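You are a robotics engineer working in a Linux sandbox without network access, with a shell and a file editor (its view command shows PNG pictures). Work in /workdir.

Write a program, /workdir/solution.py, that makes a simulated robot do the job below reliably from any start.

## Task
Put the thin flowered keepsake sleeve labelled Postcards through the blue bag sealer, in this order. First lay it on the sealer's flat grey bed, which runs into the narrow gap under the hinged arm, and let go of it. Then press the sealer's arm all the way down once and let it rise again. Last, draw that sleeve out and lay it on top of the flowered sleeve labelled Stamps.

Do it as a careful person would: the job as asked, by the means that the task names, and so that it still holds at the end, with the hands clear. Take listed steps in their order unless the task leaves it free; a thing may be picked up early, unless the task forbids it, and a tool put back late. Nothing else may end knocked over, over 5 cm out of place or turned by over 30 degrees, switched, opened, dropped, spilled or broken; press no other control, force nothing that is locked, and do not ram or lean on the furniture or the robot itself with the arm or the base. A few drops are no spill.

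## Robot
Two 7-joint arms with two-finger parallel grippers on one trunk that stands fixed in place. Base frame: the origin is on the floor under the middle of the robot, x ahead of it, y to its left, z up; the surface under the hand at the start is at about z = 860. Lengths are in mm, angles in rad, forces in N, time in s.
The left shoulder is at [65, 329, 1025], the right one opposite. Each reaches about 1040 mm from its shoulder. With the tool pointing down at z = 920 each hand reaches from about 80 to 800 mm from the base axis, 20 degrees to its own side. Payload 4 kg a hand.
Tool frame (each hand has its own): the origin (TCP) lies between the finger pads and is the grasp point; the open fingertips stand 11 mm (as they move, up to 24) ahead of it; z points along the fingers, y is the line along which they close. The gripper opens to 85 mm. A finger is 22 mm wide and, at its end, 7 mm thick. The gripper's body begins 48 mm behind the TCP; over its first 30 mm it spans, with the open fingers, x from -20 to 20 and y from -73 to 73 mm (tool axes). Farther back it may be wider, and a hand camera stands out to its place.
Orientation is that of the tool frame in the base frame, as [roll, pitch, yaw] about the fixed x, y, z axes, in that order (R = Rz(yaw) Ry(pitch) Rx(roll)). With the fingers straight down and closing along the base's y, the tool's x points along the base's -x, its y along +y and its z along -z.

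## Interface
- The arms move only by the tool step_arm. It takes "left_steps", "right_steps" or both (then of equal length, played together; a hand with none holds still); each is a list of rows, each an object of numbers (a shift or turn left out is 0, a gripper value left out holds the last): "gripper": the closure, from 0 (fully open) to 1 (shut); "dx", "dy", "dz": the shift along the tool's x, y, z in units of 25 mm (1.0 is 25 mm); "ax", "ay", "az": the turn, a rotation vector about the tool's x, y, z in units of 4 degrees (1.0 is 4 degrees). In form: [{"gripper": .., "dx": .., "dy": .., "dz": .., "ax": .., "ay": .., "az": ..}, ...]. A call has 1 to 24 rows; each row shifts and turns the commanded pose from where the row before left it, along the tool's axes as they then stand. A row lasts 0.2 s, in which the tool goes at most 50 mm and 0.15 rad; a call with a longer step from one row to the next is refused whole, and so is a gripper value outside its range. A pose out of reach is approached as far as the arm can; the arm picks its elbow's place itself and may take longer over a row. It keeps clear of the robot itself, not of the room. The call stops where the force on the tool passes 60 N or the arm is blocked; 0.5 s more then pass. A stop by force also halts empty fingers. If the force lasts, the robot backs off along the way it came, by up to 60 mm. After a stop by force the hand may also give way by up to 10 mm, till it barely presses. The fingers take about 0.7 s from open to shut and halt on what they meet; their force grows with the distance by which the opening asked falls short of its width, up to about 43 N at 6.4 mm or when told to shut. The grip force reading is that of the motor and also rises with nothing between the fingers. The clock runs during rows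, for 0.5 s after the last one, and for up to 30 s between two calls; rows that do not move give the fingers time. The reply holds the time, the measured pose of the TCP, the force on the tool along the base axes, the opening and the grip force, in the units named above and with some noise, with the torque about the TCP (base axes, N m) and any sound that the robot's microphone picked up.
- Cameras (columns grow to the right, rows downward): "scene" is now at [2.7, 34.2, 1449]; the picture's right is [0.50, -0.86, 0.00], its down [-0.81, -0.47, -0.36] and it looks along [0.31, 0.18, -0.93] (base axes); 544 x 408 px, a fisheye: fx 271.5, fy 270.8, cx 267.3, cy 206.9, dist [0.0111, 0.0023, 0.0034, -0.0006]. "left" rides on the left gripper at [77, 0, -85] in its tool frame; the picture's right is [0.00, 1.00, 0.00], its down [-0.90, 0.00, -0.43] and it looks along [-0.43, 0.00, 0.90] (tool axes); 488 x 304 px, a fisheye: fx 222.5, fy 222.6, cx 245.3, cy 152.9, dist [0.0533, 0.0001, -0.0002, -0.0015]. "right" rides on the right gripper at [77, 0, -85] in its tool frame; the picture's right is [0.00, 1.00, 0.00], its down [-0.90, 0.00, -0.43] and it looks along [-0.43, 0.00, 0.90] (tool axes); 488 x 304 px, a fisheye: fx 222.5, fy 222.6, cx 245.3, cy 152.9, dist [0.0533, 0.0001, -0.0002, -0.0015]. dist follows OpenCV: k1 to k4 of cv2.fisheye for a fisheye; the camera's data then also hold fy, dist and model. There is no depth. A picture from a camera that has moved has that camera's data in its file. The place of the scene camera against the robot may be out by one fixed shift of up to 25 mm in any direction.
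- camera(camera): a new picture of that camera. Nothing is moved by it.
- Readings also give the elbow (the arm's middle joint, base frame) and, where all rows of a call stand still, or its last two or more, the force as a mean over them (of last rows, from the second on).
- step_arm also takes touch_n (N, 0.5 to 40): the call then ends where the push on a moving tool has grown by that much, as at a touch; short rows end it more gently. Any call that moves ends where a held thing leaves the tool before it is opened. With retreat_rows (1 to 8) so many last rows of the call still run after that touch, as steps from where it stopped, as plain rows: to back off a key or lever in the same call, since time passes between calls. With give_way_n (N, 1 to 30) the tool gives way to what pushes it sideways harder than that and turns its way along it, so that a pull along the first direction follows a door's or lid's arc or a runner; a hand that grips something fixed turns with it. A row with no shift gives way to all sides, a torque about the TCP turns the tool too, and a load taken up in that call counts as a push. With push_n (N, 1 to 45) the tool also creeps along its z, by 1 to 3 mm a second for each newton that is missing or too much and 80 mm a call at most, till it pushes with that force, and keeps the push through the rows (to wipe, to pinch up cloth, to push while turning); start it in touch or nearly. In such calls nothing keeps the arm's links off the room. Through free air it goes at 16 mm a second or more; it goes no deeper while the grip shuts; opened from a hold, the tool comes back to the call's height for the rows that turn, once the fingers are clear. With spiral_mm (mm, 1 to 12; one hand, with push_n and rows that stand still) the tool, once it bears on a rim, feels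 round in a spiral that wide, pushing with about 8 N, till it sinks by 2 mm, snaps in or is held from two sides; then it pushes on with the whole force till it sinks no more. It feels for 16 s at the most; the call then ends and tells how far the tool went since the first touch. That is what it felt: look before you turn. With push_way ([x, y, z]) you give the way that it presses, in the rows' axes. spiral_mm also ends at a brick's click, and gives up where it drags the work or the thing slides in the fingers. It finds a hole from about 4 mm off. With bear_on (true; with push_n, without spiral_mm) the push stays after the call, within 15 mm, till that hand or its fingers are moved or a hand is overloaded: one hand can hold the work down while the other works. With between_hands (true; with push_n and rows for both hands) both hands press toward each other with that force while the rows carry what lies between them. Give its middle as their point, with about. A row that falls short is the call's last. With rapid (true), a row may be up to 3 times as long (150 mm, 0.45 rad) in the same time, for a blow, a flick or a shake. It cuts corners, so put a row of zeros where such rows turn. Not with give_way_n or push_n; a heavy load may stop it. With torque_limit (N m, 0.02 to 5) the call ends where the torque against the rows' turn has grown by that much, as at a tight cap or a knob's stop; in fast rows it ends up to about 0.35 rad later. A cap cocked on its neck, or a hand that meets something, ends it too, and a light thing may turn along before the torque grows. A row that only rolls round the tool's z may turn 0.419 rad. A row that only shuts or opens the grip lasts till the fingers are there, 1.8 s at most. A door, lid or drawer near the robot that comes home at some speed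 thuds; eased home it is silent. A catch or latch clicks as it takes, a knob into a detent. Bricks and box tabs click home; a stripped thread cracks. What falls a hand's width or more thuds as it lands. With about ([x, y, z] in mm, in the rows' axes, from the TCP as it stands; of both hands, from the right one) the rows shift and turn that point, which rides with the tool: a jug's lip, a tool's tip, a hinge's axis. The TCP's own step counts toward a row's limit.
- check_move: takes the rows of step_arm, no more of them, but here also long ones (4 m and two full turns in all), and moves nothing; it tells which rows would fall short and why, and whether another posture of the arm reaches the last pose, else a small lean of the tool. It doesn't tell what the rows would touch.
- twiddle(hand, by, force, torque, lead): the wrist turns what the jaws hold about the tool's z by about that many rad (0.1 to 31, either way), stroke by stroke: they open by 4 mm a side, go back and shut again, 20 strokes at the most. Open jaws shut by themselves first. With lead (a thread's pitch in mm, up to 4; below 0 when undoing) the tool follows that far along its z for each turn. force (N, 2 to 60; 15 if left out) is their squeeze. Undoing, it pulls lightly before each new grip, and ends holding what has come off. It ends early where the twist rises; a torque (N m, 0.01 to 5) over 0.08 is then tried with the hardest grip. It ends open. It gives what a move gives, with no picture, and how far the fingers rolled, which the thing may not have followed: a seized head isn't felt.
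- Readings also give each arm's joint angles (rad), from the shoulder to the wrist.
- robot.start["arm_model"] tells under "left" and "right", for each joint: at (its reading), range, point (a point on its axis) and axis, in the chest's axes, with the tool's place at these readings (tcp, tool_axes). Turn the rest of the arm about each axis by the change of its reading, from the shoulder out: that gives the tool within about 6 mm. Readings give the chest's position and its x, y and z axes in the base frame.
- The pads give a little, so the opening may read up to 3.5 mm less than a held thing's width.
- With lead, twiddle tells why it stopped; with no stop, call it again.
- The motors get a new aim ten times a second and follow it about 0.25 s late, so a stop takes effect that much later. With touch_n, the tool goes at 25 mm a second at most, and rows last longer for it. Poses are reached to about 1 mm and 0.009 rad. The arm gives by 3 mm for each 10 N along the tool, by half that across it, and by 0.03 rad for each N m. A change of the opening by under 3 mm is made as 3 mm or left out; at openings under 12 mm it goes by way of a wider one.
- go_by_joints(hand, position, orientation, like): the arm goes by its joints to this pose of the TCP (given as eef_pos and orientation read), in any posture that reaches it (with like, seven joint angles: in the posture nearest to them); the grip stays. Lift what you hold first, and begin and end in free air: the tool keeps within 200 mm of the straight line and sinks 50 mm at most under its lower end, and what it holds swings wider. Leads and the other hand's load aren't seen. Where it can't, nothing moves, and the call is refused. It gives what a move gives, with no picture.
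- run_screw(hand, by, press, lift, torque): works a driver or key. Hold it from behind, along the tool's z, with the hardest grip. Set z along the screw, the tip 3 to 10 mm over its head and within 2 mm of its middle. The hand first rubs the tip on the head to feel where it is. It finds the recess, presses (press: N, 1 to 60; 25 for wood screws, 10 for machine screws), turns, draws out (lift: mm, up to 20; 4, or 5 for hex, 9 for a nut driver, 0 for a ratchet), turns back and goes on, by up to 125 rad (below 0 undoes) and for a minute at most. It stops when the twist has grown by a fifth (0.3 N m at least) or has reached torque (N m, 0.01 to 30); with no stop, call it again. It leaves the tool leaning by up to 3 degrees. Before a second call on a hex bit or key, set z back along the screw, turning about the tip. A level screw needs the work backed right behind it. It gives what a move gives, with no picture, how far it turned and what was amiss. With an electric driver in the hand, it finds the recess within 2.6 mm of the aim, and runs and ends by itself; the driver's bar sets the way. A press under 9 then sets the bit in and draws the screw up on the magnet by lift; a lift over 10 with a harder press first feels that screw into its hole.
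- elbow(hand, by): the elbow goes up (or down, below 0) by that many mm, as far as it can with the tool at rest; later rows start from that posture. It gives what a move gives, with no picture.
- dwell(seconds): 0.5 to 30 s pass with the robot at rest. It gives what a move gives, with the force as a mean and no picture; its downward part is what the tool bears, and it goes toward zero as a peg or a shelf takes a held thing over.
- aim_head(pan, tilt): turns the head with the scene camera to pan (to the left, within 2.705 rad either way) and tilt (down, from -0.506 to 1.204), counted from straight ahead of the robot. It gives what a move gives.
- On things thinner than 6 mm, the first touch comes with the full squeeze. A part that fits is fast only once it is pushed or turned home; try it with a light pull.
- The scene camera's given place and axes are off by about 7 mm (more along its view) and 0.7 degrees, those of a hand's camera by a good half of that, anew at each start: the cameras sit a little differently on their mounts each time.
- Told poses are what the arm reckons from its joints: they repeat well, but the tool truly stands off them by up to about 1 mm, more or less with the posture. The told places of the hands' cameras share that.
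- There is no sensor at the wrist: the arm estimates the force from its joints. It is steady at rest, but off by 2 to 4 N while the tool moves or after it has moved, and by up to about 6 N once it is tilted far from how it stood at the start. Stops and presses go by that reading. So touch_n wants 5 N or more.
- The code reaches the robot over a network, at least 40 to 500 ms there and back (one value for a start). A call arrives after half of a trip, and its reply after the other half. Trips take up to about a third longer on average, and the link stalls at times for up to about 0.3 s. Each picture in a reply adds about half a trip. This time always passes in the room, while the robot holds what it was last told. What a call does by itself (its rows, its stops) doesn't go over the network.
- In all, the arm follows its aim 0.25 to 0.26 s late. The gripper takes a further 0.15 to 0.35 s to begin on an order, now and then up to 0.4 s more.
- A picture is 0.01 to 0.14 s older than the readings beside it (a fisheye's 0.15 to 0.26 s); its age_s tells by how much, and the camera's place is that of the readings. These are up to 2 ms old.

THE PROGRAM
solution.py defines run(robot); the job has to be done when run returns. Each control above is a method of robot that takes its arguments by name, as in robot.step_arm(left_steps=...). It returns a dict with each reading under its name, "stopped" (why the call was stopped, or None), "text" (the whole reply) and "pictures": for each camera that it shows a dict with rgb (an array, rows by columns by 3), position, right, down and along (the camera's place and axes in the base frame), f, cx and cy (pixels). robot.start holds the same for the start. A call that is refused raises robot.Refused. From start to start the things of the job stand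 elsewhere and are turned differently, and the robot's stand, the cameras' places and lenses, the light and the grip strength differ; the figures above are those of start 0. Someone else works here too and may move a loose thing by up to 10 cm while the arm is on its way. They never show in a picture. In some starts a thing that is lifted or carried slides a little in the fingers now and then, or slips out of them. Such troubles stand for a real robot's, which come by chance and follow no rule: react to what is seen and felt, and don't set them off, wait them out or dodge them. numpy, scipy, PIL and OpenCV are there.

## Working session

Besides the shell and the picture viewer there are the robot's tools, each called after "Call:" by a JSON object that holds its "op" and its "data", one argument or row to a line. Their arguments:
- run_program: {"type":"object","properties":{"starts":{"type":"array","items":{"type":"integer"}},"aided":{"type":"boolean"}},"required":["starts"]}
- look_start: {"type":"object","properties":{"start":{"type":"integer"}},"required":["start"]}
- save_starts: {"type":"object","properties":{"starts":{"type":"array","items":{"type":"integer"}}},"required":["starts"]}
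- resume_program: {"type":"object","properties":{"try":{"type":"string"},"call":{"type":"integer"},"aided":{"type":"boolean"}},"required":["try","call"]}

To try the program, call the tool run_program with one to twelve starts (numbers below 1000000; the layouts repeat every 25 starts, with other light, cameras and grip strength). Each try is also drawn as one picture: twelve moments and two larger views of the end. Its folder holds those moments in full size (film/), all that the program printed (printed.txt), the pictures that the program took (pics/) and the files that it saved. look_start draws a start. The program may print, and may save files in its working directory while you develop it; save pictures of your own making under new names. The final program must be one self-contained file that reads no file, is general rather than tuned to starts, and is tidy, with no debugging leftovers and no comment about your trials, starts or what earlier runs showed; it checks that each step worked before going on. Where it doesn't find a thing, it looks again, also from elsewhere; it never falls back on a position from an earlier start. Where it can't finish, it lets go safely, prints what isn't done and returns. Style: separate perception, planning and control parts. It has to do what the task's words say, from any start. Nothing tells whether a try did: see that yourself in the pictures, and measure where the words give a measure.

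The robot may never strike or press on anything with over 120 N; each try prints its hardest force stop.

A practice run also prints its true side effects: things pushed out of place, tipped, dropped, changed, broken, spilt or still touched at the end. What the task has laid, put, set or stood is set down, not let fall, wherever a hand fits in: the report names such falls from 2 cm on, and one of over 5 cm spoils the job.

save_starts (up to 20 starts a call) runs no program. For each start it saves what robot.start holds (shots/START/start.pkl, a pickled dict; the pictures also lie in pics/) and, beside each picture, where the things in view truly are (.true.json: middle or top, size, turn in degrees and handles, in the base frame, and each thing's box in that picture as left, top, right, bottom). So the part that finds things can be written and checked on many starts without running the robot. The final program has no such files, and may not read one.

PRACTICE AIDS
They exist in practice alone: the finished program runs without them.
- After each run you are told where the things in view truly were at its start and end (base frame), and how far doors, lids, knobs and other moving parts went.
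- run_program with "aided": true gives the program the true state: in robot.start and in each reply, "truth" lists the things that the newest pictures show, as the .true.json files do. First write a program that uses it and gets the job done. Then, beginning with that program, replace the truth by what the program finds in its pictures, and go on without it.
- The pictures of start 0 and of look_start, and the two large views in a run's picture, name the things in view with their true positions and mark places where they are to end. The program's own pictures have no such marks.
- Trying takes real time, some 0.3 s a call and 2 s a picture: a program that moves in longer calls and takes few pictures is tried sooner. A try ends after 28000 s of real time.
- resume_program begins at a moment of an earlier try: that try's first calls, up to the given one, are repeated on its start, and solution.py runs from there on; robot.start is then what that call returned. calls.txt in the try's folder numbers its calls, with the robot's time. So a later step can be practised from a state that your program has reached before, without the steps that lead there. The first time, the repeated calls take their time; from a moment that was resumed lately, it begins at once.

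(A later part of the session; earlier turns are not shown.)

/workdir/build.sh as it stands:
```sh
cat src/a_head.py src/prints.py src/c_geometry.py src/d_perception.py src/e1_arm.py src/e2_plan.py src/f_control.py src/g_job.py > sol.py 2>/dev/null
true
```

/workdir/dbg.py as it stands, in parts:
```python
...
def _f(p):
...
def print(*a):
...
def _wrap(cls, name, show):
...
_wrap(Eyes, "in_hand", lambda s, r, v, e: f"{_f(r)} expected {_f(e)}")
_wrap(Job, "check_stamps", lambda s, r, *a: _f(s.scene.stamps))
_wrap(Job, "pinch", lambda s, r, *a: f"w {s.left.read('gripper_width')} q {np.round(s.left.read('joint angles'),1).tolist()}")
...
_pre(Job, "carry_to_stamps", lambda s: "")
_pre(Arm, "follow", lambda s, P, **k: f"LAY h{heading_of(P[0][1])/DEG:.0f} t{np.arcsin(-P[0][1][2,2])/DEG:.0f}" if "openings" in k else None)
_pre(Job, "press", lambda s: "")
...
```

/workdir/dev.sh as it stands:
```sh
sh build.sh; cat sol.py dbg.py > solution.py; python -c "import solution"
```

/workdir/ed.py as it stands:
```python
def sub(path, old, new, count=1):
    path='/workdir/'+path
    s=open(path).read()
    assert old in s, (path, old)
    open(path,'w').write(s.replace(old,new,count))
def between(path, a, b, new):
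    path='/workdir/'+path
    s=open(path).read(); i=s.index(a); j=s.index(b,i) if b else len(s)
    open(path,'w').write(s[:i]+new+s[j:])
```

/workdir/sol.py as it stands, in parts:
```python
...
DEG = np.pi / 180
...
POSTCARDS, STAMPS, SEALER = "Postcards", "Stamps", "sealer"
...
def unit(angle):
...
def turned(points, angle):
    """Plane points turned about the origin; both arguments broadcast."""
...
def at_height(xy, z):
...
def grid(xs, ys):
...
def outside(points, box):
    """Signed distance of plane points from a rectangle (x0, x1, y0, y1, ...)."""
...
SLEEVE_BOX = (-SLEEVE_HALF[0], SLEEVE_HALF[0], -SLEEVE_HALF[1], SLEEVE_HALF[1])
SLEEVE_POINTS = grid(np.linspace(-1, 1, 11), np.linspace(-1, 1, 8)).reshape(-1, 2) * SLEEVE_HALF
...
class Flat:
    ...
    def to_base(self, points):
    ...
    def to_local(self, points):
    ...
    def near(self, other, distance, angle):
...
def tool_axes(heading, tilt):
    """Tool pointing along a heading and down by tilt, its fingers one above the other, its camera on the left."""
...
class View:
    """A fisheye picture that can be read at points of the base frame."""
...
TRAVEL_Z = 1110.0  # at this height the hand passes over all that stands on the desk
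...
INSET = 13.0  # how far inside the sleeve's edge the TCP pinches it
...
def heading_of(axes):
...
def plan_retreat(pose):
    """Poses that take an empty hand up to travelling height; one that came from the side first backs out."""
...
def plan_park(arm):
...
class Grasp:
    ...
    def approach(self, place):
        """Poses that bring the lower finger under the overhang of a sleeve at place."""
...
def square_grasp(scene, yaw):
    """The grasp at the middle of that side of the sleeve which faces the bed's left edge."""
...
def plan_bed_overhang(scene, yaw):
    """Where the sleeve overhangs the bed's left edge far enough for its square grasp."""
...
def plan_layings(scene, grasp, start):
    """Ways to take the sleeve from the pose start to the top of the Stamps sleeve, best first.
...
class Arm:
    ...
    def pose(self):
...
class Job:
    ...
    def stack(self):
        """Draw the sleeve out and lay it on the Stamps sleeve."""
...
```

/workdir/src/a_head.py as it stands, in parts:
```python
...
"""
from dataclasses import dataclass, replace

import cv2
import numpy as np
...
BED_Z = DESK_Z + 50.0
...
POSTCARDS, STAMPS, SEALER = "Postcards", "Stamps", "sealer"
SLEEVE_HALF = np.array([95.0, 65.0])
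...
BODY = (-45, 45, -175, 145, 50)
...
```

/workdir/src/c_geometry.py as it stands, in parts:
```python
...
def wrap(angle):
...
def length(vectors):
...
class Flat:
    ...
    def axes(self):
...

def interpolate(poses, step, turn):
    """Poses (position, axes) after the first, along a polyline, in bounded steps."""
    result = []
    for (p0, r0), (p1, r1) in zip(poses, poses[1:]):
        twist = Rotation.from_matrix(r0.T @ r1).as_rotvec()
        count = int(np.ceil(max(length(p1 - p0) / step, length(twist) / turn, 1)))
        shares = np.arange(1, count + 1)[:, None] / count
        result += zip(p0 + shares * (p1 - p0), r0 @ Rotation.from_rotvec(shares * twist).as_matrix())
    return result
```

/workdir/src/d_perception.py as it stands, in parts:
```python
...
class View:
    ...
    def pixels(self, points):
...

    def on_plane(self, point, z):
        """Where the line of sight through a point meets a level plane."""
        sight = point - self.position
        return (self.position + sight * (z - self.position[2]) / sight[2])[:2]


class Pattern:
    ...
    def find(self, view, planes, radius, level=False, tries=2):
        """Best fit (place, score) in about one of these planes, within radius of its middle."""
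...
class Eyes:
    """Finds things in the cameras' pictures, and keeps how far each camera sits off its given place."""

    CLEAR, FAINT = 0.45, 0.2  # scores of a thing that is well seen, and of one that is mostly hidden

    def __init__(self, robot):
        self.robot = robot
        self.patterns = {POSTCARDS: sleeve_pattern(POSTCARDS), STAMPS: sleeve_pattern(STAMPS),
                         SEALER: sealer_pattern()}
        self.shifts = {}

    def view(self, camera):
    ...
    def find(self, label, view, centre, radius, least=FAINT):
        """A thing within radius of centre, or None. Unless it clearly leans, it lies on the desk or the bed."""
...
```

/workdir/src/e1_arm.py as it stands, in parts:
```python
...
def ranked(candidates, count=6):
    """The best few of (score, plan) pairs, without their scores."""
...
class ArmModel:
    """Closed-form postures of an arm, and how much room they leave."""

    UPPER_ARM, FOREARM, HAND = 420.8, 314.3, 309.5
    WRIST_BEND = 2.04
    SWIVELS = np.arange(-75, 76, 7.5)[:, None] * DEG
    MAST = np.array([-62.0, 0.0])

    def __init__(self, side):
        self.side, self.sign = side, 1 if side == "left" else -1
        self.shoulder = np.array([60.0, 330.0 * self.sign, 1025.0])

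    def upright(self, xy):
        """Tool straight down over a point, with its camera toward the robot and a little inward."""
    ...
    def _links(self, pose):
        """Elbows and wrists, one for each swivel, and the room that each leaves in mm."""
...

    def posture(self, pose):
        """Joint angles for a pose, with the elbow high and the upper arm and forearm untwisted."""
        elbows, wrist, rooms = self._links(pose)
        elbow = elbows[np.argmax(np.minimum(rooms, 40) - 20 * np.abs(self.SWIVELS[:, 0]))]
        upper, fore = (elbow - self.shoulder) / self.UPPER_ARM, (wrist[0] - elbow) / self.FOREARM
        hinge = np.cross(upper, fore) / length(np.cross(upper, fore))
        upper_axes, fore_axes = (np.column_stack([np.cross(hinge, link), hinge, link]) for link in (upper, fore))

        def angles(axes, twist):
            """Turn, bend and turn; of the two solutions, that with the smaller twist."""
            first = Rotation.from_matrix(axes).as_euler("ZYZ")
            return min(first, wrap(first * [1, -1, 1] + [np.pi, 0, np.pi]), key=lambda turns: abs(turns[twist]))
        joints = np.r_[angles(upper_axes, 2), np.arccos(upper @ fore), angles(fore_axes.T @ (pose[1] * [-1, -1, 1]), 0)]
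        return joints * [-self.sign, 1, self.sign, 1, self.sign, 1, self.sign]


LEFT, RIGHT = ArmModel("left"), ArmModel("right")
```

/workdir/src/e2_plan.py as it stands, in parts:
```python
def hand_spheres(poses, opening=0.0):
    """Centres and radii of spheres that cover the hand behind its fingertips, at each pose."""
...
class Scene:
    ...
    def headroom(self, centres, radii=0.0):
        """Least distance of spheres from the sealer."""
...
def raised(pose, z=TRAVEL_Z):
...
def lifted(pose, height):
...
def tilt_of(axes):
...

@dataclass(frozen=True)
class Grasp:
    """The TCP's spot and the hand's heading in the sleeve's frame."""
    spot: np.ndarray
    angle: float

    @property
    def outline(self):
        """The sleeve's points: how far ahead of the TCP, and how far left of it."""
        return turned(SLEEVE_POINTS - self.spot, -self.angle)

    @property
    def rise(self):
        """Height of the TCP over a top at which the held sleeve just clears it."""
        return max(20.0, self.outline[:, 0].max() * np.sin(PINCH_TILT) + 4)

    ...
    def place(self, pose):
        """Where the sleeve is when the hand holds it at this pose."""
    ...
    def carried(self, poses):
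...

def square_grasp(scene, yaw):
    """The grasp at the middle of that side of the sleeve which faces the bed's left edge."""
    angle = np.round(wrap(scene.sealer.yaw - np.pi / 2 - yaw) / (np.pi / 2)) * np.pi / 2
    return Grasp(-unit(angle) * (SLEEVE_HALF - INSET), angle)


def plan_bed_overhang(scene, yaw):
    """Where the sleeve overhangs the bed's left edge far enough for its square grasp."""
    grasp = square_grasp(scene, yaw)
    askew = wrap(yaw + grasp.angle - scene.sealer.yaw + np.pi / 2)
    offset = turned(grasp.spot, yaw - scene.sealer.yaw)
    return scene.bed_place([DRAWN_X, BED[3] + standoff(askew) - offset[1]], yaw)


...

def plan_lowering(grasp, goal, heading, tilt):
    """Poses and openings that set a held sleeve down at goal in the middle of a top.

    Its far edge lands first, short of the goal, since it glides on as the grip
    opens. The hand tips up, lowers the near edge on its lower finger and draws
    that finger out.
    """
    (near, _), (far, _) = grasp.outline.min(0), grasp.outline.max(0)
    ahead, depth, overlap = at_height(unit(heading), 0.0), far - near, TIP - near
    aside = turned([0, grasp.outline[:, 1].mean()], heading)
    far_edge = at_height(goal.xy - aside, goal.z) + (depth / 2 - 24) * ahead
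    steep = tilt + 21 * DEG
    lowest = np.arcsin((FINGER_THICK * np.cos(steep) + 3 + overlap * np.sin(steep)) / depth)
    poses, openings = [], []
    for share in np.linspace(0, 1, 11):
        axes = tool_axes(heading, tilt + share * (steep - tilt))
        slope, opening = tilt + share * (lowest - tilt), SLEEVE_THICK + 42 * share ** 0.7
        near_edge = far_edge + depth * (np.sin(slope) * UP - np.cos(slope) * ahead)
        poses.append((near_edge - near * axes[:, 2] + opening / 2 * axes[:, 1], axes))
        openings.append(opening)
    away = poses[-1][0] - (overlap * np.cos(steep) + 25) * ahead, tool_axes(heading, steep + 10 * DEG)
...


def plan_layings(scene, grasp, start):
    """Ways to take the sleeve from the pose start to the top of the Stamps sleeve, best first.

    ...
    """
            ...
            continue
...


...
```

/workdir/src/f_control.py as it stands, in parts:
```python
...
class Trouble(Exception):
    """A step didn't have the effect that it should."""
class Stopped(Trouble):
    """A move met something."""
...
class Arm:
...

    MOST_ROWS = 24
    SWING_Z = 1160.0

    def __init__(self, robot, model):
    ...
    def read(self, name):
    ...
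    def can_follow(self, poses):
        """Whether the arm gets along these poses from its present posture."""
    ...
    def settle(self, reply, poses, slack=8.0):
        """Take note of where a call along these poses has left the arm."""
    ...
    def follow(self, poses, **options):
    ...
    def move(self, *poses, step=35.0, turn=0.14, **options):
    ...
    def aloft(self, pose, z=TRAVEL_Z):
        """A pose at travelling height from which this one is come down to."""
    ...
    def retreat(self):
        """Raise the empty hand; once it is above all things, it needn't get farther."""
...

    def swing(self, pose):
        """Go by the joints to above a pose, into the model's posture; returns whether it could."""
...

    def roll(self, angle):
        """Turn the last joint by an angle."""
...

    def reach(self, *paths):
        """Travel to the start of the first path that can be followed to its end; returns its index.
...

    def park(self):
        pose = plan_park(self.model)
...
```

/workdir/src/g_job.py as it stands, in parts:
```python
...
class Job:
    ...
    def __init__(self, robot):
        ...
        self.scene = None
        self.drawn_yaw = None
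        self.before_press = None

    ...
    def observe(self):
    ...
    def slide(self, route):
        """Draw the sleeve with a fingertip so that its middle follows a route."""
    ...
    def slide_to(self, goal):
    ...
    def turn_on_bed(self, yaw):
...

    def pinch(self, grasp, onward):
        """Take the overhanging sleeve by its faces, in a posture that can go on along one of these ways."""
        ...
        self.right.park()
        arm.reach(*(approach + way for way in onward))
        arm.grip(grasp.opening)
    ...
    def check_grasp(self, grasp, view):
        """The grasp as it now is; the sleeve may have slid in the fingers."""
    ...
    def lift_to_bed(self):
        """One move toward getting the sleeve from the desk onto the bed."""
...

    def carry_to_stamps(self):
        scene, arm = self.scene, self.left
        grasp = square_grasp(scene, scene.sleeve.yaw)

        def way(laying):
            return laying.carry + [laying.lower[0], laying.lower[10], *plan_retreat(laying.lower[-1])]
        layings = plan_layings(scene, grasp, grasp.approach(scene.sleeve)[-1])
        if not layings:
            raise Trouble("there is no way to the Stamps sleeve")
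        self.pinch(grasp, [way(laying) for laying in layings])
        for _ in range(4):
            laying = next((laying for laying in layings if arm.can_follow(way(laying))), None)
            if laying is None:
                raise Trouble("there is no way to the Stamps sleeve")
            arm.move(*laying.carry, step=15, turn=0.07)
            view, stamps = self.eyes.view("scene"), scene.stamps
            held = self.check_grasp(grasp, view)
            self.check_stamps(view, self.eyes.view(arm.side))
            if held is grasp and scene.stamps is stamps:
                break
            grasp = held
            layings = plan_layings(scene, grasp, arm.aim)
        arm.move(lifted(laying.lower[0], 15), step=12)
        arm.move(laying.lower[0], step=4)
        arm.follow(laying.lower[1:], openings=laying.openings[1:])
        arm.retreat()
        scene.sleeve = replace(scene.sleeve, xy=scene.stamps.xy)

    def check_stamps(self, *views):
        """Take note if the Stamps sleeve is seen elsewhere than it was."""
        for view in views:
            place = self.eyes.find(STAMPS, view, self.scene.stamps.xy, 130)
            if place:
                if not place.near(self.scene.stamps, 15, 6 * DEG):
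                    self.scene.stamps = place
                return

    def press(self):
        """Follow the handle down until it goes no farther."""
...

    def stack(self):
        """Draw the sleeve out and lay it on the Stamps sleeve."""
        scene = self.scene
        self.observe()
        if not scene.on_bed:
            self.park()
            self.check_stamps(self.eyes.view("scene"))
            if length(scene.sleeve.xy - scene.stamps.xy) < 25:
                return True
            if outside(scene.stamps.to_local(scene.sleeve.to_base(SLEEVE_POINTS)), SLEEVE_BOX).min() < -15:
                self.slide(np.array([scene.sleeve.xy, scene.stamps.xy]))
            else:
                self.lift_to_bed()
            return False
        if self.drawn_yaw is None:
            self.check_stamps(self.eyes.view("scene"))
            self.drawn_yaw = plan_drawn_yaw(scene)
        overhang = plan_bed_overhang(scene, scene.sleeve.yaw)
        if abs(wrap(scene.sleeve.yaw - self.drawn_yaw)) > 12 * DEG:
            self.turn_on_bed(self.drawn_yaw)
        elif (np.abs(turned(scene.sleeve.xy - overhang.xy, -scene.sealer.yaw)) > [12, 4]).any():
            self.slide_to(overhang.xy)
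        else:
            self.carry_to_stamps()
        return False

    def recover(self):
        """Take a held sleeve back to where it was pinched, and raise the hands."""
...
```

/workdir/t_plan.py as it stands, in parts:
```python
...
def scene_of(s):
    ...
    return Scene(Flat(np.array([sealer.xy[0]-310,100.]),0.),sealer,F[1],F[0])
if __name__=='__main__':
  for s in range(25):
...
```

```bash
cd /workdir && python - <<'E'
from ed import *
A='src/e1_arm.py'
between(A,'    def posture(','LEFT, RIGHT =','''    def posture(self, pose, flipped=False):
        """Joint angles for a pose, with the elbow high and the upper arm untwisted; poses may come as arrays.

        The wrist reaches a pose in two ways: as it is, or flipped, with its bend reversed.
        """
        elbows, wrist, rooms = self._links(pose)
        choice = np.argmax(np.minimum(rooms, 40) - 20 * np.abs(self.SWIVELS[:, 0]), -1)
        elbow = np.take_along_axis(elbows, choice[..., None, None], -2)[..., 0, :]
        upper, fore = (elbow - self.shoulder) / self.UPPER_ARM, (wrist[..., 0, :] - elbow) / self.FOREARM
        hinge = np.cross(upper, fore) / length(np.cross(upper, fore))[..., None]
        upper_axes, fore_axes = (np.stack([np.cross(hinge, link), hinge, link], -1) for link in (upper, fore))

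        def angles(axes):
            """Turn, bend and turn, with the bend forward and with it reversed."""
            forward = Rotation.from_matrix(axes).as_euler("ZYZ")
            return forward, wrap(forward * [1, -1, 1] + [np.pi, 0, np.pi])
        forward, reverse = angles(upper_axes)
        joints = [np.where(np.abs(forward[..., 2:]) < np.pi / 2, forward, reverse),
                  np.arccos((upper * fore).sum(-1, keepdims=True)),
                  angles(fore_axes.swapaxes(-1, -2) @ (pose[1] * [-1, -1, 1]))[flipped]]
        return np.concatenate(joints, -1) * [-self.sign, 1, self.sign, 1, self.sign, 1, self.sign]

    def wrist_room(self, poses, flipped):
        """How far the wrist's joints keep from their ends along these poses, and the wrist from straight."""
        joints = self.posture(stacked(poses), flipped)[:, 4:]
        return min(self.WRIST_TURN - np.abs(np.unwrap(joints[:, ::2], axis=0)).max(), np.abs(joints[:, 1]).min() - 0.15)


''')
sub(A,'    WRIST_BEND = 2.04\n','    WRIST_BEND, WRIST_TURN = 2.04, 3.05\n')
sub('src/c_geometry.py','def interpolate(','''def stacked(poses):
    """A list of poses as an array of positions and an array of axes."""
    return tuple(map(np.array, zip(*poses)))


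def interpolate(''')
E
sh build.sh; cat > t_wr.py <<'E'
from t_plan import *
import glob
# compare the model with the recorded real joints
for s in (21,18,19,7,3):
  sc=scene_of(s);sc.stamps=replace(sc.stamps,z=866.);g=square_grasp(sc,0.);ap=g.approach(plan_bed_overhang(sc,0.))
  for l in plan_layings(sc,g,ap[-1])[:1]+plan_layings(replace(sc,stamps=replace(sc.stamps,yaw=sc.stamps.yaw+np.pi/2)),g,ap[-1])[:1]:
    P=interpolate(ap+l.carry+[l.lower[0],l.lower[10],l.lower[-1]]+plan_retreat(l.lower[-1]),25,.1)
    J=LEFT.posture(stacked(P),True);U=np.unwrap(J[:,4::2],axis=0)
    print(s,round(heading_of(l.lower[0][1])/DEG),'q5 %.1f %.1f q7 %.1f %.1f q6 %.2f'%(U[:,0].min(),U[:,0].max(),U[:,1].min(),U[:,1].max(),np.abs(J[:,5]).min()),'room B %.2f A %.2f'%(LEFT.wrist_room(P,True),LEFT.wrist_room(P,False)), 'q3 %.1f %.1f'%(J[:,2].min(),J[:,2].max()))
print(np.round(LEFT.posture(plan_park(LEFT)),1).tolist(),np.round(RIGHT.posture(plan_park(RIGHT)),1).tolist())
E
python t_wr.py
```

```text
21 -5 q5 -2.7 2.7 q7 -2.5 0.2 q6 0.84 room B 0.33 A -2.81 q3 -0.6 0.0
21 -80 q5 1.5 2.9 q7 -4.0 -1.6 q6 0.44 room B -0.97 A 0.29 q3 -0.0 0.0
18 -50 q5 -3.0 2.8 q7 -2.7 1.0 q6 0.13 room B -0.02 A -3.05 q3 -0.0 0.0
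18 -120 q5 1.7 2.8 q7 -3.0 -1.7 q6 0.83 room B 0.04 A 0.68 q3 -0.0 0.0
19 -40 q5 -2.9 2.7 q7 -2.6 1.0 q6 0.28 room B 0.12 A -3.02 q3 -0.0 0.0
19 -5 q5 -2.7 2.7 q7 -2.6 0.2 q6 0.81 room B 0.33 A -2.81 q3 -0.4 0.0
7 -65 q5 -3.1 2.7 q7 -2.6 1.4 q6 0.07 room B -0.08 A -3.15 q3 -0.0 0.0
7 -120 q5 1.9 2.7 q7 -3.2 -1.7 q6 0.87 room B -0.17 A 0.72 q3 -0.0 0.0
3 -105 q5 1.5 2.9 q7 -3.7 -1.6 q6 0.49 room B -0.64 A 0.34 q3 -0.0 0.0
3 -20 q5 -2.8 2.7 q7 -2.6 0.5 q6 0.75 room B 0.30 A -2.84 q3 -1.2 0.0
[-0.4, -0.1, 0.0, 1.7, 0.0, 1.5, 2.4] [-0.7, 0.1, -0.0, 1.6, 0.0, 1.5, 2.4]
```

```bash
cd /workdir && python - <<'E'
from ed import *
sub('src/e1_arm.py','np.minimum(rooms, 40) - 20 *','np.minimum(rooms, 20) - 20 *')
P='src/e2_plan.py'
between(P,'@dataclass(frozen=True)\nclass Laying','def plan_lowering','''@dataclass(frozen=True)
class Laying:
    """Poses with openings that set the sleeve down, the wrist's posture, and poses that carry it there."""
    lower: list
    openings: list
    flipped: bool
    carry: list = None

    @property
    def finish(self):
        """The corners of the way down and back up."""
        return [self.lower[0], self.lower[10], self.lower[-1], *plan_retreat(self.lower[-1])]


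''')
between(P,'def plan_layings(',None,'''def plan_layings(scene, grasp, lead, postures=(False, True)):
    """Ways to take the sleeve, held at the last of the lead poses, to the top of the Stamps sleeve; best first.

    The hand keeps away from what stands behind the sealer or beyond the Stamps
    sleeve: it comes from the side of the bed or of the robot.
    """
    sealer, stamps, candidates = scene.sealer, scene.stamps, []
    back = max(sealer.to_local(stamps.xy)[0] + 50, BODY[1])
    for heading, tilt in grid(sealer.yaw + np.arange(-120, 11, 5) * DEG, np.array([24, 33, 42]) * DEG).reshape(-1, 2):
        lower, openings = plan_lowering(grasp, stamps, heading, tilt)
        centres, radii = hand_spheres([lower[0], lower[5], lower[10], lower[-1]], 30)
        room = scene.headroom(centres, radii)
        reach = LEFT.room(stacked([lower[0], lower[-1], raised(lower[0], 1000), raised(lower[-1])])).min()
        if room < 18 or reach < 12 or (sealer.to_local(centres[..., :2])[..., 0] + radii).max() > back:
            continue
        askew = abs(wrap(2 * (heading - grasp.angle - stamps.yaw))) / 2
        for laying in (Laying(lower, openings, flipped) for flipped in postures):
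            wrist = LEFT.wrist_room(interpolate(laying.finish, 40, 0.1), laying.flipped)
            if wrist > 0.15:
                score = min(room, 35) + 0.5 * min(reach, 40) + 100 * min(wrist, 0.35) - (0.6 * askew + tilt) / DEG
                candidates.append((score, laying))
    layings = (replace(laying, carry=plan_stamps_carry(scene, grasp, lead, laying)) for laying in ranked(candidates, 25))
    return list(islice((laying for laying in layings if laying.carry), 3))


def plan_stamps_carry(scene, grasp, lead, laying):
    """A low and nearly level way to over a laying that keeps hand and sleeve off the sealer, or None."""
    start, end, candidates = lead[-1], laying.lower[0], []
    first, last = (scene.sealer.to_local(grasp.place(pose).xy) for pose in (start, end))
    heading, swing = heading_of(start[1]), wrap(heading_of(end[1]) - heading_of(start[1]))
    for height, tilt, share in product((70, 90, 115, 145), (18 * DEG, tilt_of(end[1])), (0.0, 0.5, 1.0)):
        axes = tool_axes(heading + share * swing, tilt)
        corner = scene.sealer.to_base([min(first[0], last[0]), last[1]]) - grasp.place((np.zeros(3), axes)).xy
        carry = [(at_height(xy, BED_Z + height), turn) for xy, turn in (
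            (start[0][:2], tool_axes(heading, 18 * DEG)), (corner, axes), (end[0][:2], end[1]))]
        poses = interpolate(carry, 25, 0.15)
        room = min(scene.headroom(*hand_spheres(poses)), scene.headroom(grasp.carried(poses)))
        if room > 16 and LEFT.room(stacked(poses)).min() > 8:
            wrist = LEFT.wrist_room(interpolate([*lead, *carry, *laying.finish], 30, 0.1), laying.flipped)
            if wrist > 0.12:
                candidates.append((min(room, 25) + 100 * min(wrist, 0.25) - 0.2 * height - 0.1 * tilt / DEG, carry))
    return next(iter(ranked(candidates)), None)
''')
sub('src/a_head.py','from dataclasses import dataclass, replace\n','from dataclasses import dataclass, replace\nfrom itertools import islice, product\n')
E
sh build.sh; cat > t_lay.py <<'E'
from t_plan import *
for s in range(25):
  sc=scene_of(s);o=f'{s:2d}'
  for y in (0.,np.pi/2):
    t1=time.time()
    g=square_grasp(sc,y)
    st=g.approach(plan_bed_overhang(sc,y))
    Ls=plan_layings(sc,g,st)
    if not Ls: o+=' none';continue
    l=Ls[0];h=heading_of(l.lower[0][1])
    P=interpolate(l.carry,15,.1);ask=abs(wrap(2*(h-g.angle-sc.stamps.yaw)))/2/DEG
    o+=f' | {"".join("AB"[k.flipped] for k in Ls)} h{h/DEG:.0f} t{tilt_of(l.lower[0][1])/DEG:.0f} ask{ask:.0f} z{l.carry[0][0][2]-910:.0f} c{heading_of(l.carry[1][1])/DEG:.0f},{tilt_of(l.carry[1][1])/DEG:.0f}'
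    if y==0: o+=f' room {sc.headroom(*hand_spheres(P)):.0f} {sc.headroom(g.carried(P)):.0f} {sc.headroom(*hand_spheres(l.lower,30)):.0f} w{LEFT.wrist_room(interpolate(st+l.carry+l.finish,20,.05),l.flipped):.2f} {time.time()-t1:.1f}s'
  print(o)
E
python t_lay.py
```

```text
 0 | AAA h-95 t24 ask24 z70 c-90,18 room 29 34 34 w0.43 1.1s | AAA h-115 t33 ask46 z90 c-90,18
 1 | AAA h-100 t42 ask18 z90 c-90,18 room 26 33 18 w0.44 0.7s none
 2 | AAA h-85 t42 ask6 z70 c-90,18 room 26 29 43 w0.33 0.9s | BBB h-10 t33 ask21 z90 c-90,18
 3 | AAA h-105 t42 ask1 z70 c-90,18 room 26 29 45 w0.57 0.9s | BBB h-20 t33 ask6 z90 c-90,18
 4 | AAA h-120 t24 ask20 z70 c-90,18 room 29 34 35 w0.68 0.9s | BBB h-45 t33 ask5 z90 c-90,18
 5 | BBB h5 t24 ask18 z70 c-90,18 room 26 29 87 w0.32 0.7s | BBB h-20 t24 ask47 z90 c-90,18
 6 | BBB h5 t24 ask6 z70 c-90,18 room 26 29 107 w0.34 0.6s | BBB h-20 t24 ask59 z90 c-90,18
 7 | AAA h-95 t24 ask30 z70 c-90,18 room 29 34 38 w0.33 0.9s | AAA h-110 t24 ask45 z90 c-90,18
 8 | AAA h-90 t42 ask5 z70 c-90,18 room 26 29 30 w0.39 0.9s | BBB h-5 t33 ask10 z90 c-90,33
 9 | AAA h-100 t33 ask36 z70 c-100,18 room 29 34 44 w0.37 0.7s | AAA h-120 t33 ask34 z90 c-105,18
10 | BBB h-45 t33 ask27 z70 c-90,18 room 29 34 232 w0.27 0.8s | AAA h-110 t24 ask2 z90 c-90,18
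11 | AAB h-95 t24 ask59 z70 c-90,18 room 29 34 45 w0.33 1.4s | AAA h-110 t24 ask16 z90 c-90,18
12 | AAA h-110 t42 ask2 z70 c-90,18 room 26 29 37 w0.67 0.7s | BBB h-35 t33 ask13 z90 c-90,33
13 | BBB h-10 t24 ask4 z90 c-90,24 room 26 31 63 w0.31 0.6s | BBB h10 t24 ask66 z145 c-90,24
14 | ABB h-85 t42 ask26 z70 c-90,18 room 26 29 28 w0.37 1.1s | BBB h-25 t33 ask4 z90 c-90,33
15 | BBB h10 t24 ask68 z115 c-90,18 room 27 31 93 w0.34 0.6s | BBB h-10 t24 ask2 z90 c-90,18
16 | AAA h-120 t33 ask34 z70 c-90,18 room 29 34 36 w0.73 1.2s | AAA h-85 t42 ask21 z90 c-90,18
17 | BBA h-25 t42 ask20 z145 c-90,18 room 44 34 167 w0.19 1.1s | AAA h-95 t24 ask0 z90 c-95,18
18 | AAA h-100 t42 ask61 z70 c-100,18 room 29 34 31 w0.37 1.0s | AAA h-120 t42 ask9 z90 c-105,18
19 | BBB h-25 t24 ask18 z70 c-90,18 room 26 29 67 w0.26 0.8s | BBB h-5 t24 ask52 z90 c-90,18
20 | AAA h-95 t42 ask1 z70 c-90,18 room 26 29 33 w0.52 0.9s | BBB h-5 t24 ask1 z90 c-90,18
21 | BBB h-5 t24 ask1 z70 c-90,18 room 26 29 106 w0.32 0.8s | BBB h-35 t24 ask61 z90 c-90,24
22 | AAA h-120 t33 ask49 z70 c-105,18 room 27 34 54 w0.68 1.3s | AAA h-100 t24 ask21 z90 c-100,18
23 | AAA h-120 t33 ask44 z70 c-105,18 room 29 34 30 w0.65 1.3s | AAA h-105 t42 ask31 z90 c-105,18
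24 | BBB h10 t24 ask18 z70 c-90,24 room 26 29 125 w0.31 0.6s | BBB h-20 t24 ask42 z115 c-90,24
```

```bash
cd /workdir && head -12 runs/026_start4/calls.txt; head -3 runs/026_start4/log.txt | cut -c1-60; grep -c go_by runs/026_*/calls.txt; grep -h -B1 go_by runs/026_*/calls.txt | awk '/go_by/{printf "%.0f ", $2-p} {p=$2}'; echo; grep -h REFUSED runs/02[135]*/log.txt | cut -d' ' -f2- | sort | uniq -c | head
```

```text
1 0.2 s check_move
2 3.8 s step_arm
3 4.2 s check_move
4 7.0 s step_arm
5 9.9 s check_move
6 11.1 s step_arm
7 13.4 s step_arm
8 15.5 s step_arm
9 17.5 s step_arm
10 19.6 s step_arm
11 21.4 s step_arm
12 23.4 s step_arm
4 h-120 t24 ok elb1259 clr97 | -0.1 -0.8 1.6 1.4 | -0.4 -1.2
4 h-50 t33 ok elb1268 clr184 | -0.1 2.4 -1.6 -1.8 | 0.2 -1.1
6 h5 t24 ok elb1269 clr138 | -0.1 2.4 -1.6 -1.8 | -0.1 -1.8 
runs/026_start0/calls.txt:9
runs/026_start1/calls.txt:4
runs/026_start15/calls.txt:2
runs/026_start2/calls.txt:14
runs/026_start4/calls.txt:15
runs/026_start9/calls.txt:6
6 18 11 12 7 11 17 21 21 26 10 17 6 18 9 18 6 18 16 10 6 18 11 7 16 6 12 10 6 14 16 16 6 11 7 19 6 11 6 6 10 18 22 6 21 11 7 7 17 22 
```

```bash
cd /workdir && python - <<'E'
from ed import *
C='src/f_control.py'
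between(C,'    def swing(','    def roll(','''    def swing(self, pose, flipped):
        """Go by the joints to above a pose, into the model's posture; returns whether it could."""
        for x, z in self.SWING_PLACES:
            start, goal = ((np.array([x, place[0][1], z]), place[1]) for place in (self.aim, pose))
            if self.can_follow([start]):
                self.move(start)
            try:
                reply = self.robot.go_by_joints(hand=self.side, position=goal[0].tolist(),
                                                orientation=Rotation.from_matrix(goal[1]).as_euler("xyz").tolist(),
                                                like=self.model.posture(goal, flipped).tolist())
            except self.robot.Refused:
                continue
            self.settle(reply, [goal])
            if reply["stopped"]:
                raise Stopped(f"the {self.side} arm was {reply['stopped']}")
            if (self.read("joint angles")[5] < 0) == flipped:
                return True
        return False

''')
sub(C,'    SWING_Z = 1160.0\n','    SWING_PLACES = ((290.0, 1160.0), (260.0, 1130.0), (320.0, 1130.0), (260.0, 1190.0))  # x and z\n')
between(C,'    def reach(','    def park(','''    def reach(self, *paths, flipped=None):
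        """Travel to the start of the first path that can be followed to its end; returns its index.

        Left to itself the arm lets its elbow sink where a joint nears its end,
        so it is first brought near the model's posture; right into it, if the
        wrist's posture is given.
        """
        if self.aim[0][2] < TRAVEL_Z - 1:
            self.retreat()
        goal = self.aloft(paths[0][0])
        change = self.model.posture(goal) - self.read("joint angles")
        twisted = (np.abs(change[[2, 4, 5]]) > [1.0, 1.3, 1.5]).any()
        for swing in (twisted, not twisted) if flipped is None else (True,):
            if swing and not self.swing(goal, bool(flipped)):
                continue
            if not (swing or twisted) and abs(change[6]) > 1.5:
                self.roll(change[6])
            for index, path in enumerate(paths):
                way = [self.aloft(path[0]), *path]
                if self.can_follow(way):
                    self.move(*way[:2])
                    return index
        raise Trouble(f"the {self.side} arm found no way to where it is needed")

''')
D='src/d_perception.py'
sub(D,'''    def on_plane(''','''    def without(self, sleeve):
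        """This view with a sleeve blacked out."""
        points = sleeve.middle + 1.06 * SLEEVE_POINTS @ sleeve.axes[:, :2].T
        view = copy(self)
        view.rgb = cv2.fillConvexPoly(self.rgb.copy(), cv2.convexHull(self.pixels(points).round().astype(np.int32)), 0)
        return view

    def on_plane(''')
sub('src/a_head.py','from dataclasses','from copy import copy\nfrom dataclasses')
P='src/e2_plan.py'
between(P,'def square_grasp(','def plan_bed_overhang','''def lengthwise(scene, yaw):
    """The heading nearest to yaw at which the sleeve's long sides run into the sealer."""
    return yaw + wrap(2 * (scene.sealer.yaw - yaw)) / 2


def square_grasp(scene, yaw):
    """The grasp at the middle of that long side of the sleeve which faces the bed's left edge."""
    angle = wrap(scene.sealer.yaw - np.pi / 2 - lengthwise(scene, yaw))
    return Grasp(-unit(angle) * (SLEEVE_HALF - INSET), angle)


''')
J='src/g_job.py'
sub(J,'        self.drawn_yaw = None\n','')
sub(J,'''    def pinch(self, grasp, onward):''','''    def pinch(self, grasp, onward, flipped=None):''')
sub(J,'arm.reach(*(approach + way for way in onward))','arm.reach(*(approach + way for way in onward), flipped=flipped)')
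between(J,'    def carry_to_stamps(','    def press(','''    def carry_to_stamps(self):
        """Pinch the sleeve at the bed's edge; over the Stamps sleeve, look whether both are as planned, and lay it."""
        scene, arm = self.scene, self.left
        grasp = square_grasp(scene, scene.sleeve.yaw)
        layings = plan_layings(scene, grasp, grasp.approach(scene.sleeve))
        if not layings:
            raise Trouble("there is no way to the Stamps sleeve")
        flipped = layings[0].flipped
        layings = [laying for laying in layings if laying.flipped == flipped]
        self.pinch(grasp, [laying.carry + laying.finish for laying in layings], flipped)
        for _ in range(4):
            laying = next((laying for laying in layings if arm.can_follow(laying.carry + laying.finish)), None)
            if laying is None:
                raise Trouble("there is no way to the Stamps sleeve")
            arm.move(*laying.carry, step=15, turn=0.07)
            view = self.eyes.view("scene")
            planned, grasp = grasp, self.check_grasp(grasp, view)
            moved = self.stamps_moved(grasp.place(arm.pose), view, self.eyes.view(arm.side))
            if grasp is planned and not moved:
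                break
            layings = plan_layings(scene, grasp, [arm.aim], [flipped])
        arm.move(lifted(laying.lower[0], 15), step=12)
        arm.move(laying.lower[0], step=4)
        arm.follow(laying.lower[1:], openings=laying.openings[1:])
        scene.sleeve = replace(scene.sleeve, xy=scene.stamps.xy)
        arm.retreat()

    def stamps_moved(self, sleeve, *views):
        """Whether the Stamps sleeve is seen elsewhere than it was. The other sleeve's like print is left out."""
        for view in views:
            place = self.eyes.find(STAMPS, view.without(sleeve), self.scene.stamps.xy, 130, Eyes.FAIR)
            if place:
                moved = not place.near(self.scene.stamps, 15, 6 * DEG)
                self.scene.stamps = place if moved else self.scene.stamps
                return moved
        return False

''')
between(J,'    def stack(','    def recover(','''    def stack(self):
        """Draw the sleeve out and lay it on the Stamps sleeve."""
        scene = self.scene
        self.observe()
        if not scene.on_bed:
            self.park()
            self.stamps_moved(scene.sleeve, self.eyes.view("scene"))
            if length(scene.sleeve.xy - scene.stamps.xy) < 25:
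                return True
            if outside(scene.stamps.to_local(scene.sleeve.to_base(SLEEVE_POINTS)), SLEEVE_BOX).min() < -15:
                self.slide(np.array([scene.sleeve.xy, scene.stamps.xy]))
            else:
                self.lift_to_bed()
            return False
        yaw, overhang = lengthwise(scene, scene.sleeve.yaw), plan_bed_overhang(scene, scene.sleeve.yaw)
        if abs(scene.sleeve.yaw - yaw) > 12 * DEG:
            self.turn_on_bed(yaw)
        elif (np.abs(turned(scene.sleeve.xy - overhang.xy, -scene.sealer.yaw)) > [10, 4]).any():
            self.slide_to(overhang.xy)
        else:
            self.stamps_moved(scene.sleeve, self.eyes.view("scene"))
            self.carry_to_stamps()
        return False

''')
sub(D,'    CLEAR, FAINT = 0.45, 0.2  # scores of a thing that is well seen, and of one that is mostly hidden','    CLEAR, FAIR, FAINT = 0.45, 0.3, 0.2  # scores of a thing that is well seen, half hidden and mostly hidden')
sub('dbg.py','''_wrap(Job, "check_stamps", lambda s, r, *a: _f(s.scene.stamps))''','''_wrap(Job, "stamps_moved", lambda s, r, *a: f"{r} {_f(s.scene.stamps)}")''')
sub('dbg.py','''if "openings" in k else None''','''+ f" q {np.round(s.read('joint angles'),1).tolist()}" if "openings" in k else None''')
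E
sh dev.sh; python -c "import solution"; rm -f log.txt; cat lib.py | head -30; python t_lay.py | cut -c1-60 | head -2
```

```text
import numpy as np, cv2, pickle, json
from scipy.spatial.transform import Rotation as Rot
def project(pic,P):
    P=np.asarray(P,float)-pic['position']
    x,y,z=P@pic['right'],P@pic['down'],P@pic['along']
    r=np.hypot(x,y)+1e-9; th=np.arctan2(r,z); k=pic['dist']; t2=th*th
    d=th*(1+t2*(k[0]+t2*(k[1]+t2*(k[2]+t2*k[3]))))
    return np.stack([pic['cx']+pic['f']*d*x/r,pic['cy']+pic['fy']*d*y/r],-1)
def ray(pic,uv):
    uv=np.asarray(uv,float)
    x=(uv[...,0]-pic['cx'])/pic['f'];y=(uv[...,1]-pic['cy'])/pic['fy']
    d=np.hypot(x,y)+1e-12;th=d.copy();k=pic['dist']
    for _ in range(20):
        t2=th*th; th=d/(1+t2*(k[0]+t2*(k[1]+t2*(k[2]+t2*k[3]))))
    s=np.sin(th)/d
    return (x*s)[...,None]*np.array(pic['right'])+(y*s)[...,None]*np.array(pic['down'])+np.cos(th)[...,None]*np.array(pic['along'])
def hit(pic,uv,z):
    r=ray(pic,uv);p=np.array(pic['position'])
    return p+r*((z-p[2])/r[...,2])[...,None]
def ortho(pic,z,x0,x1,y0,y1,s=1.0):
    xs=np.arange(x1,x0,-s);ys=np.arange(y1,y0,-s)
    X,Y=np.meshgrid(xs,ys,indexing='ij')
    uv=project(pic,np.stack([X,Y,np.full_like(X,z)],-1).astype(float)).astype(np.float32)
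    return cv2.remap(pic['rgb'],uv[...,0],uv[...,1],cv2.INTER_CUBIC)
def grid(im,x0,x1,y0,y1,s,step=50):
    im=im.copy()
    for x in range(int(np.ceil(x0/step))*step,x1,step):
        r=int(round((x1-x)/s)); im[min(r,im.shape[0]-1),::4]=(0,255,0); cv2.putText(im,str(x),(2,r-2),0,0.4,(255,255,0))
    for y in range(int(np.ceil(y0/step))*step,y1,step):
        c=int(round((y1-y)/s)); im[::4,min(c,im.shape[1]-1)]=(0,255,0); cv2.putText(im,str(y),(c+2,12),0,0.4,(255,255,0))
 0 | AAA h-95 t24 ask24 z70 c-90,18 room 29 34 34 w0.43 0.9s
 1 | AAA h-100 t42 ask18 z90 c-90,18 room 26 33 18 w0.44 0.7
```

```bash
cd /workdir && cat > t_mask.py <<'E'
from t_plan import *
import json,glob,re
def load(p):
    j=json.load(open(p[:-4]+'.json'));d={k:(np.array(v) if isinstance(v,list) else v) for k,v in j.items()}
    d['rgb']=cv2.imread(p)[...,::-1].copy();return d
if __name__=='__main__':
  E=Eyes(None)
  for s in (27,30,34,37,38,41,43,46,49):
    sc=scene_of(s%25);P=sorted(glob.glob(f'runs/025_start{s}/pics/*_scene.png'))
    T=sorted(glob.glob(f'runs/025_start{s}/pics/*_left.png'))
    o=str(s)
    v=View(load(P[-1]));post=E.find(POSTCARDS,v,sc.stamps.xy,130)
    if post is None: print(s,'none');continue
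    pl,score=E.patterns[STAMPS].find(v.without(post),[sc.stamps],130)
    print(s,'off',post.xy-sc.stamps.xy,'masked',pl.xy-sc.stamps.xy,f'{wrap(pl.yaw-sc.stamps.yaw)/DEG:.0f} {score:.2f}','unmasked %.2f'%E.patterns[STAMPS].find(v,[sc.stamps],130)[1])
    # a virtual cover on a free Stamps sleeve
    v=View(load(P[1]));o='   covers:'
    for d in (40,60,100):
      for a in (0,90,180,270):
        cover=replace(sc.stamps,xy=sc.stamps.to_base(d*unit(a*DEG)))
        pl,score=E.patterns[STAMPS].find(v.without(cover),[cover],130)
        o+=f' {score:.2f}'+('' if pl.near(sc.stamps,25,.1) else '!')
      o+=' |'
    print(o)
E
python t_mask.py
```

```text
27 off [14.  3.] masked [ 88. 130.] 166 0.00 unmasked 0.07
   covers: 0.00! 0.00! 0.00! 0.18 | 0.00! 0.29 0.00! 0.36 | 0.35 0.81 0.69 0.94 |
30 off [ 8. 47.] masked [ 85. 147.] 23 0.00 unmasked 0.17
   covers: 0.00! 0.01! 0.00! 0.00! | 0.00! 0.39 0.14! 0.26 | 0.15 0.91 0.60 0.85 |
34 off [ 10. -19.] masked [-139.   22.] 74 0.00 unmasked 0.17
   covers: 0.07! 0.00! 0.07! 0.43 | 0.07! 0.00! 0.26! 0.48 | 0.42 0.70 0.68 0.91 |
37 off [-20.  16.] masked [138.  60.] -64 0.00 unmasked 0.17
   covers: 0.00! 0.00! 0.00! 0.46 | 0.31! 0.47! 0.00! 0.63! | 0.77! 0.87! 0.37 0.81! |
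38 off [40. 36.] masked [134.  91.] 24 0.00 unmasked 0.17
   covers: 0.00! 0.24 0.00! 0.00! | 0.00! 0.53 0.33 0.28 | 0.26! 0.97 0.78 0.53 |
41 off [  1. -10.] masked [-99.  72.] 155 0.00 unmasked 0.16
   covers: 0.00! 0.00! 0.00! 0.18 | 0.00! 0.33 0.52! 0.55 | 0.30 0.95 0.67 0.68 |
43 off [ 4. 13.] masked [-136.  -23.] 47 0.00 unmasked 0.17
   covers: 0.00! 0.00! 0.00! 0.38 | 0.00! 0.56 0.00! 0.37 | 0.65 0.93 0.49 0.93 |
46 off [40. 48.] masked [ 3. -1.] -1 0.17 unmasked 0.19
   covers: 0.00! 0.21 0.00! 0.00! | 0.00! 0.40 0.00! 0.26 | 0.40 0.71 0.66! 0.57 |
49 off [11.  9.] masked [  2. 149.] -98 0.00 unmasked 0.18
   covers: 0.00! 0.00! 0.00! 0.00! | 0.00! 0.32 0.52! 0.52 | 0.22 0.86 0.59 0.90 |
```

```bash
cd /workdir && python - <<'E'
from ed import *
sub('dbg.py','_wrap(Job, "stamps_moved"','_wrap(Eyes, "find", lambda s, r, label, *a: f"stamps {_f(r)}" if label == STAMPS else None)\n_wrap(Job, "stamps_moved"')
E
sh dev.sh; cp -r src keep/v2
```

```text
(no output)
```

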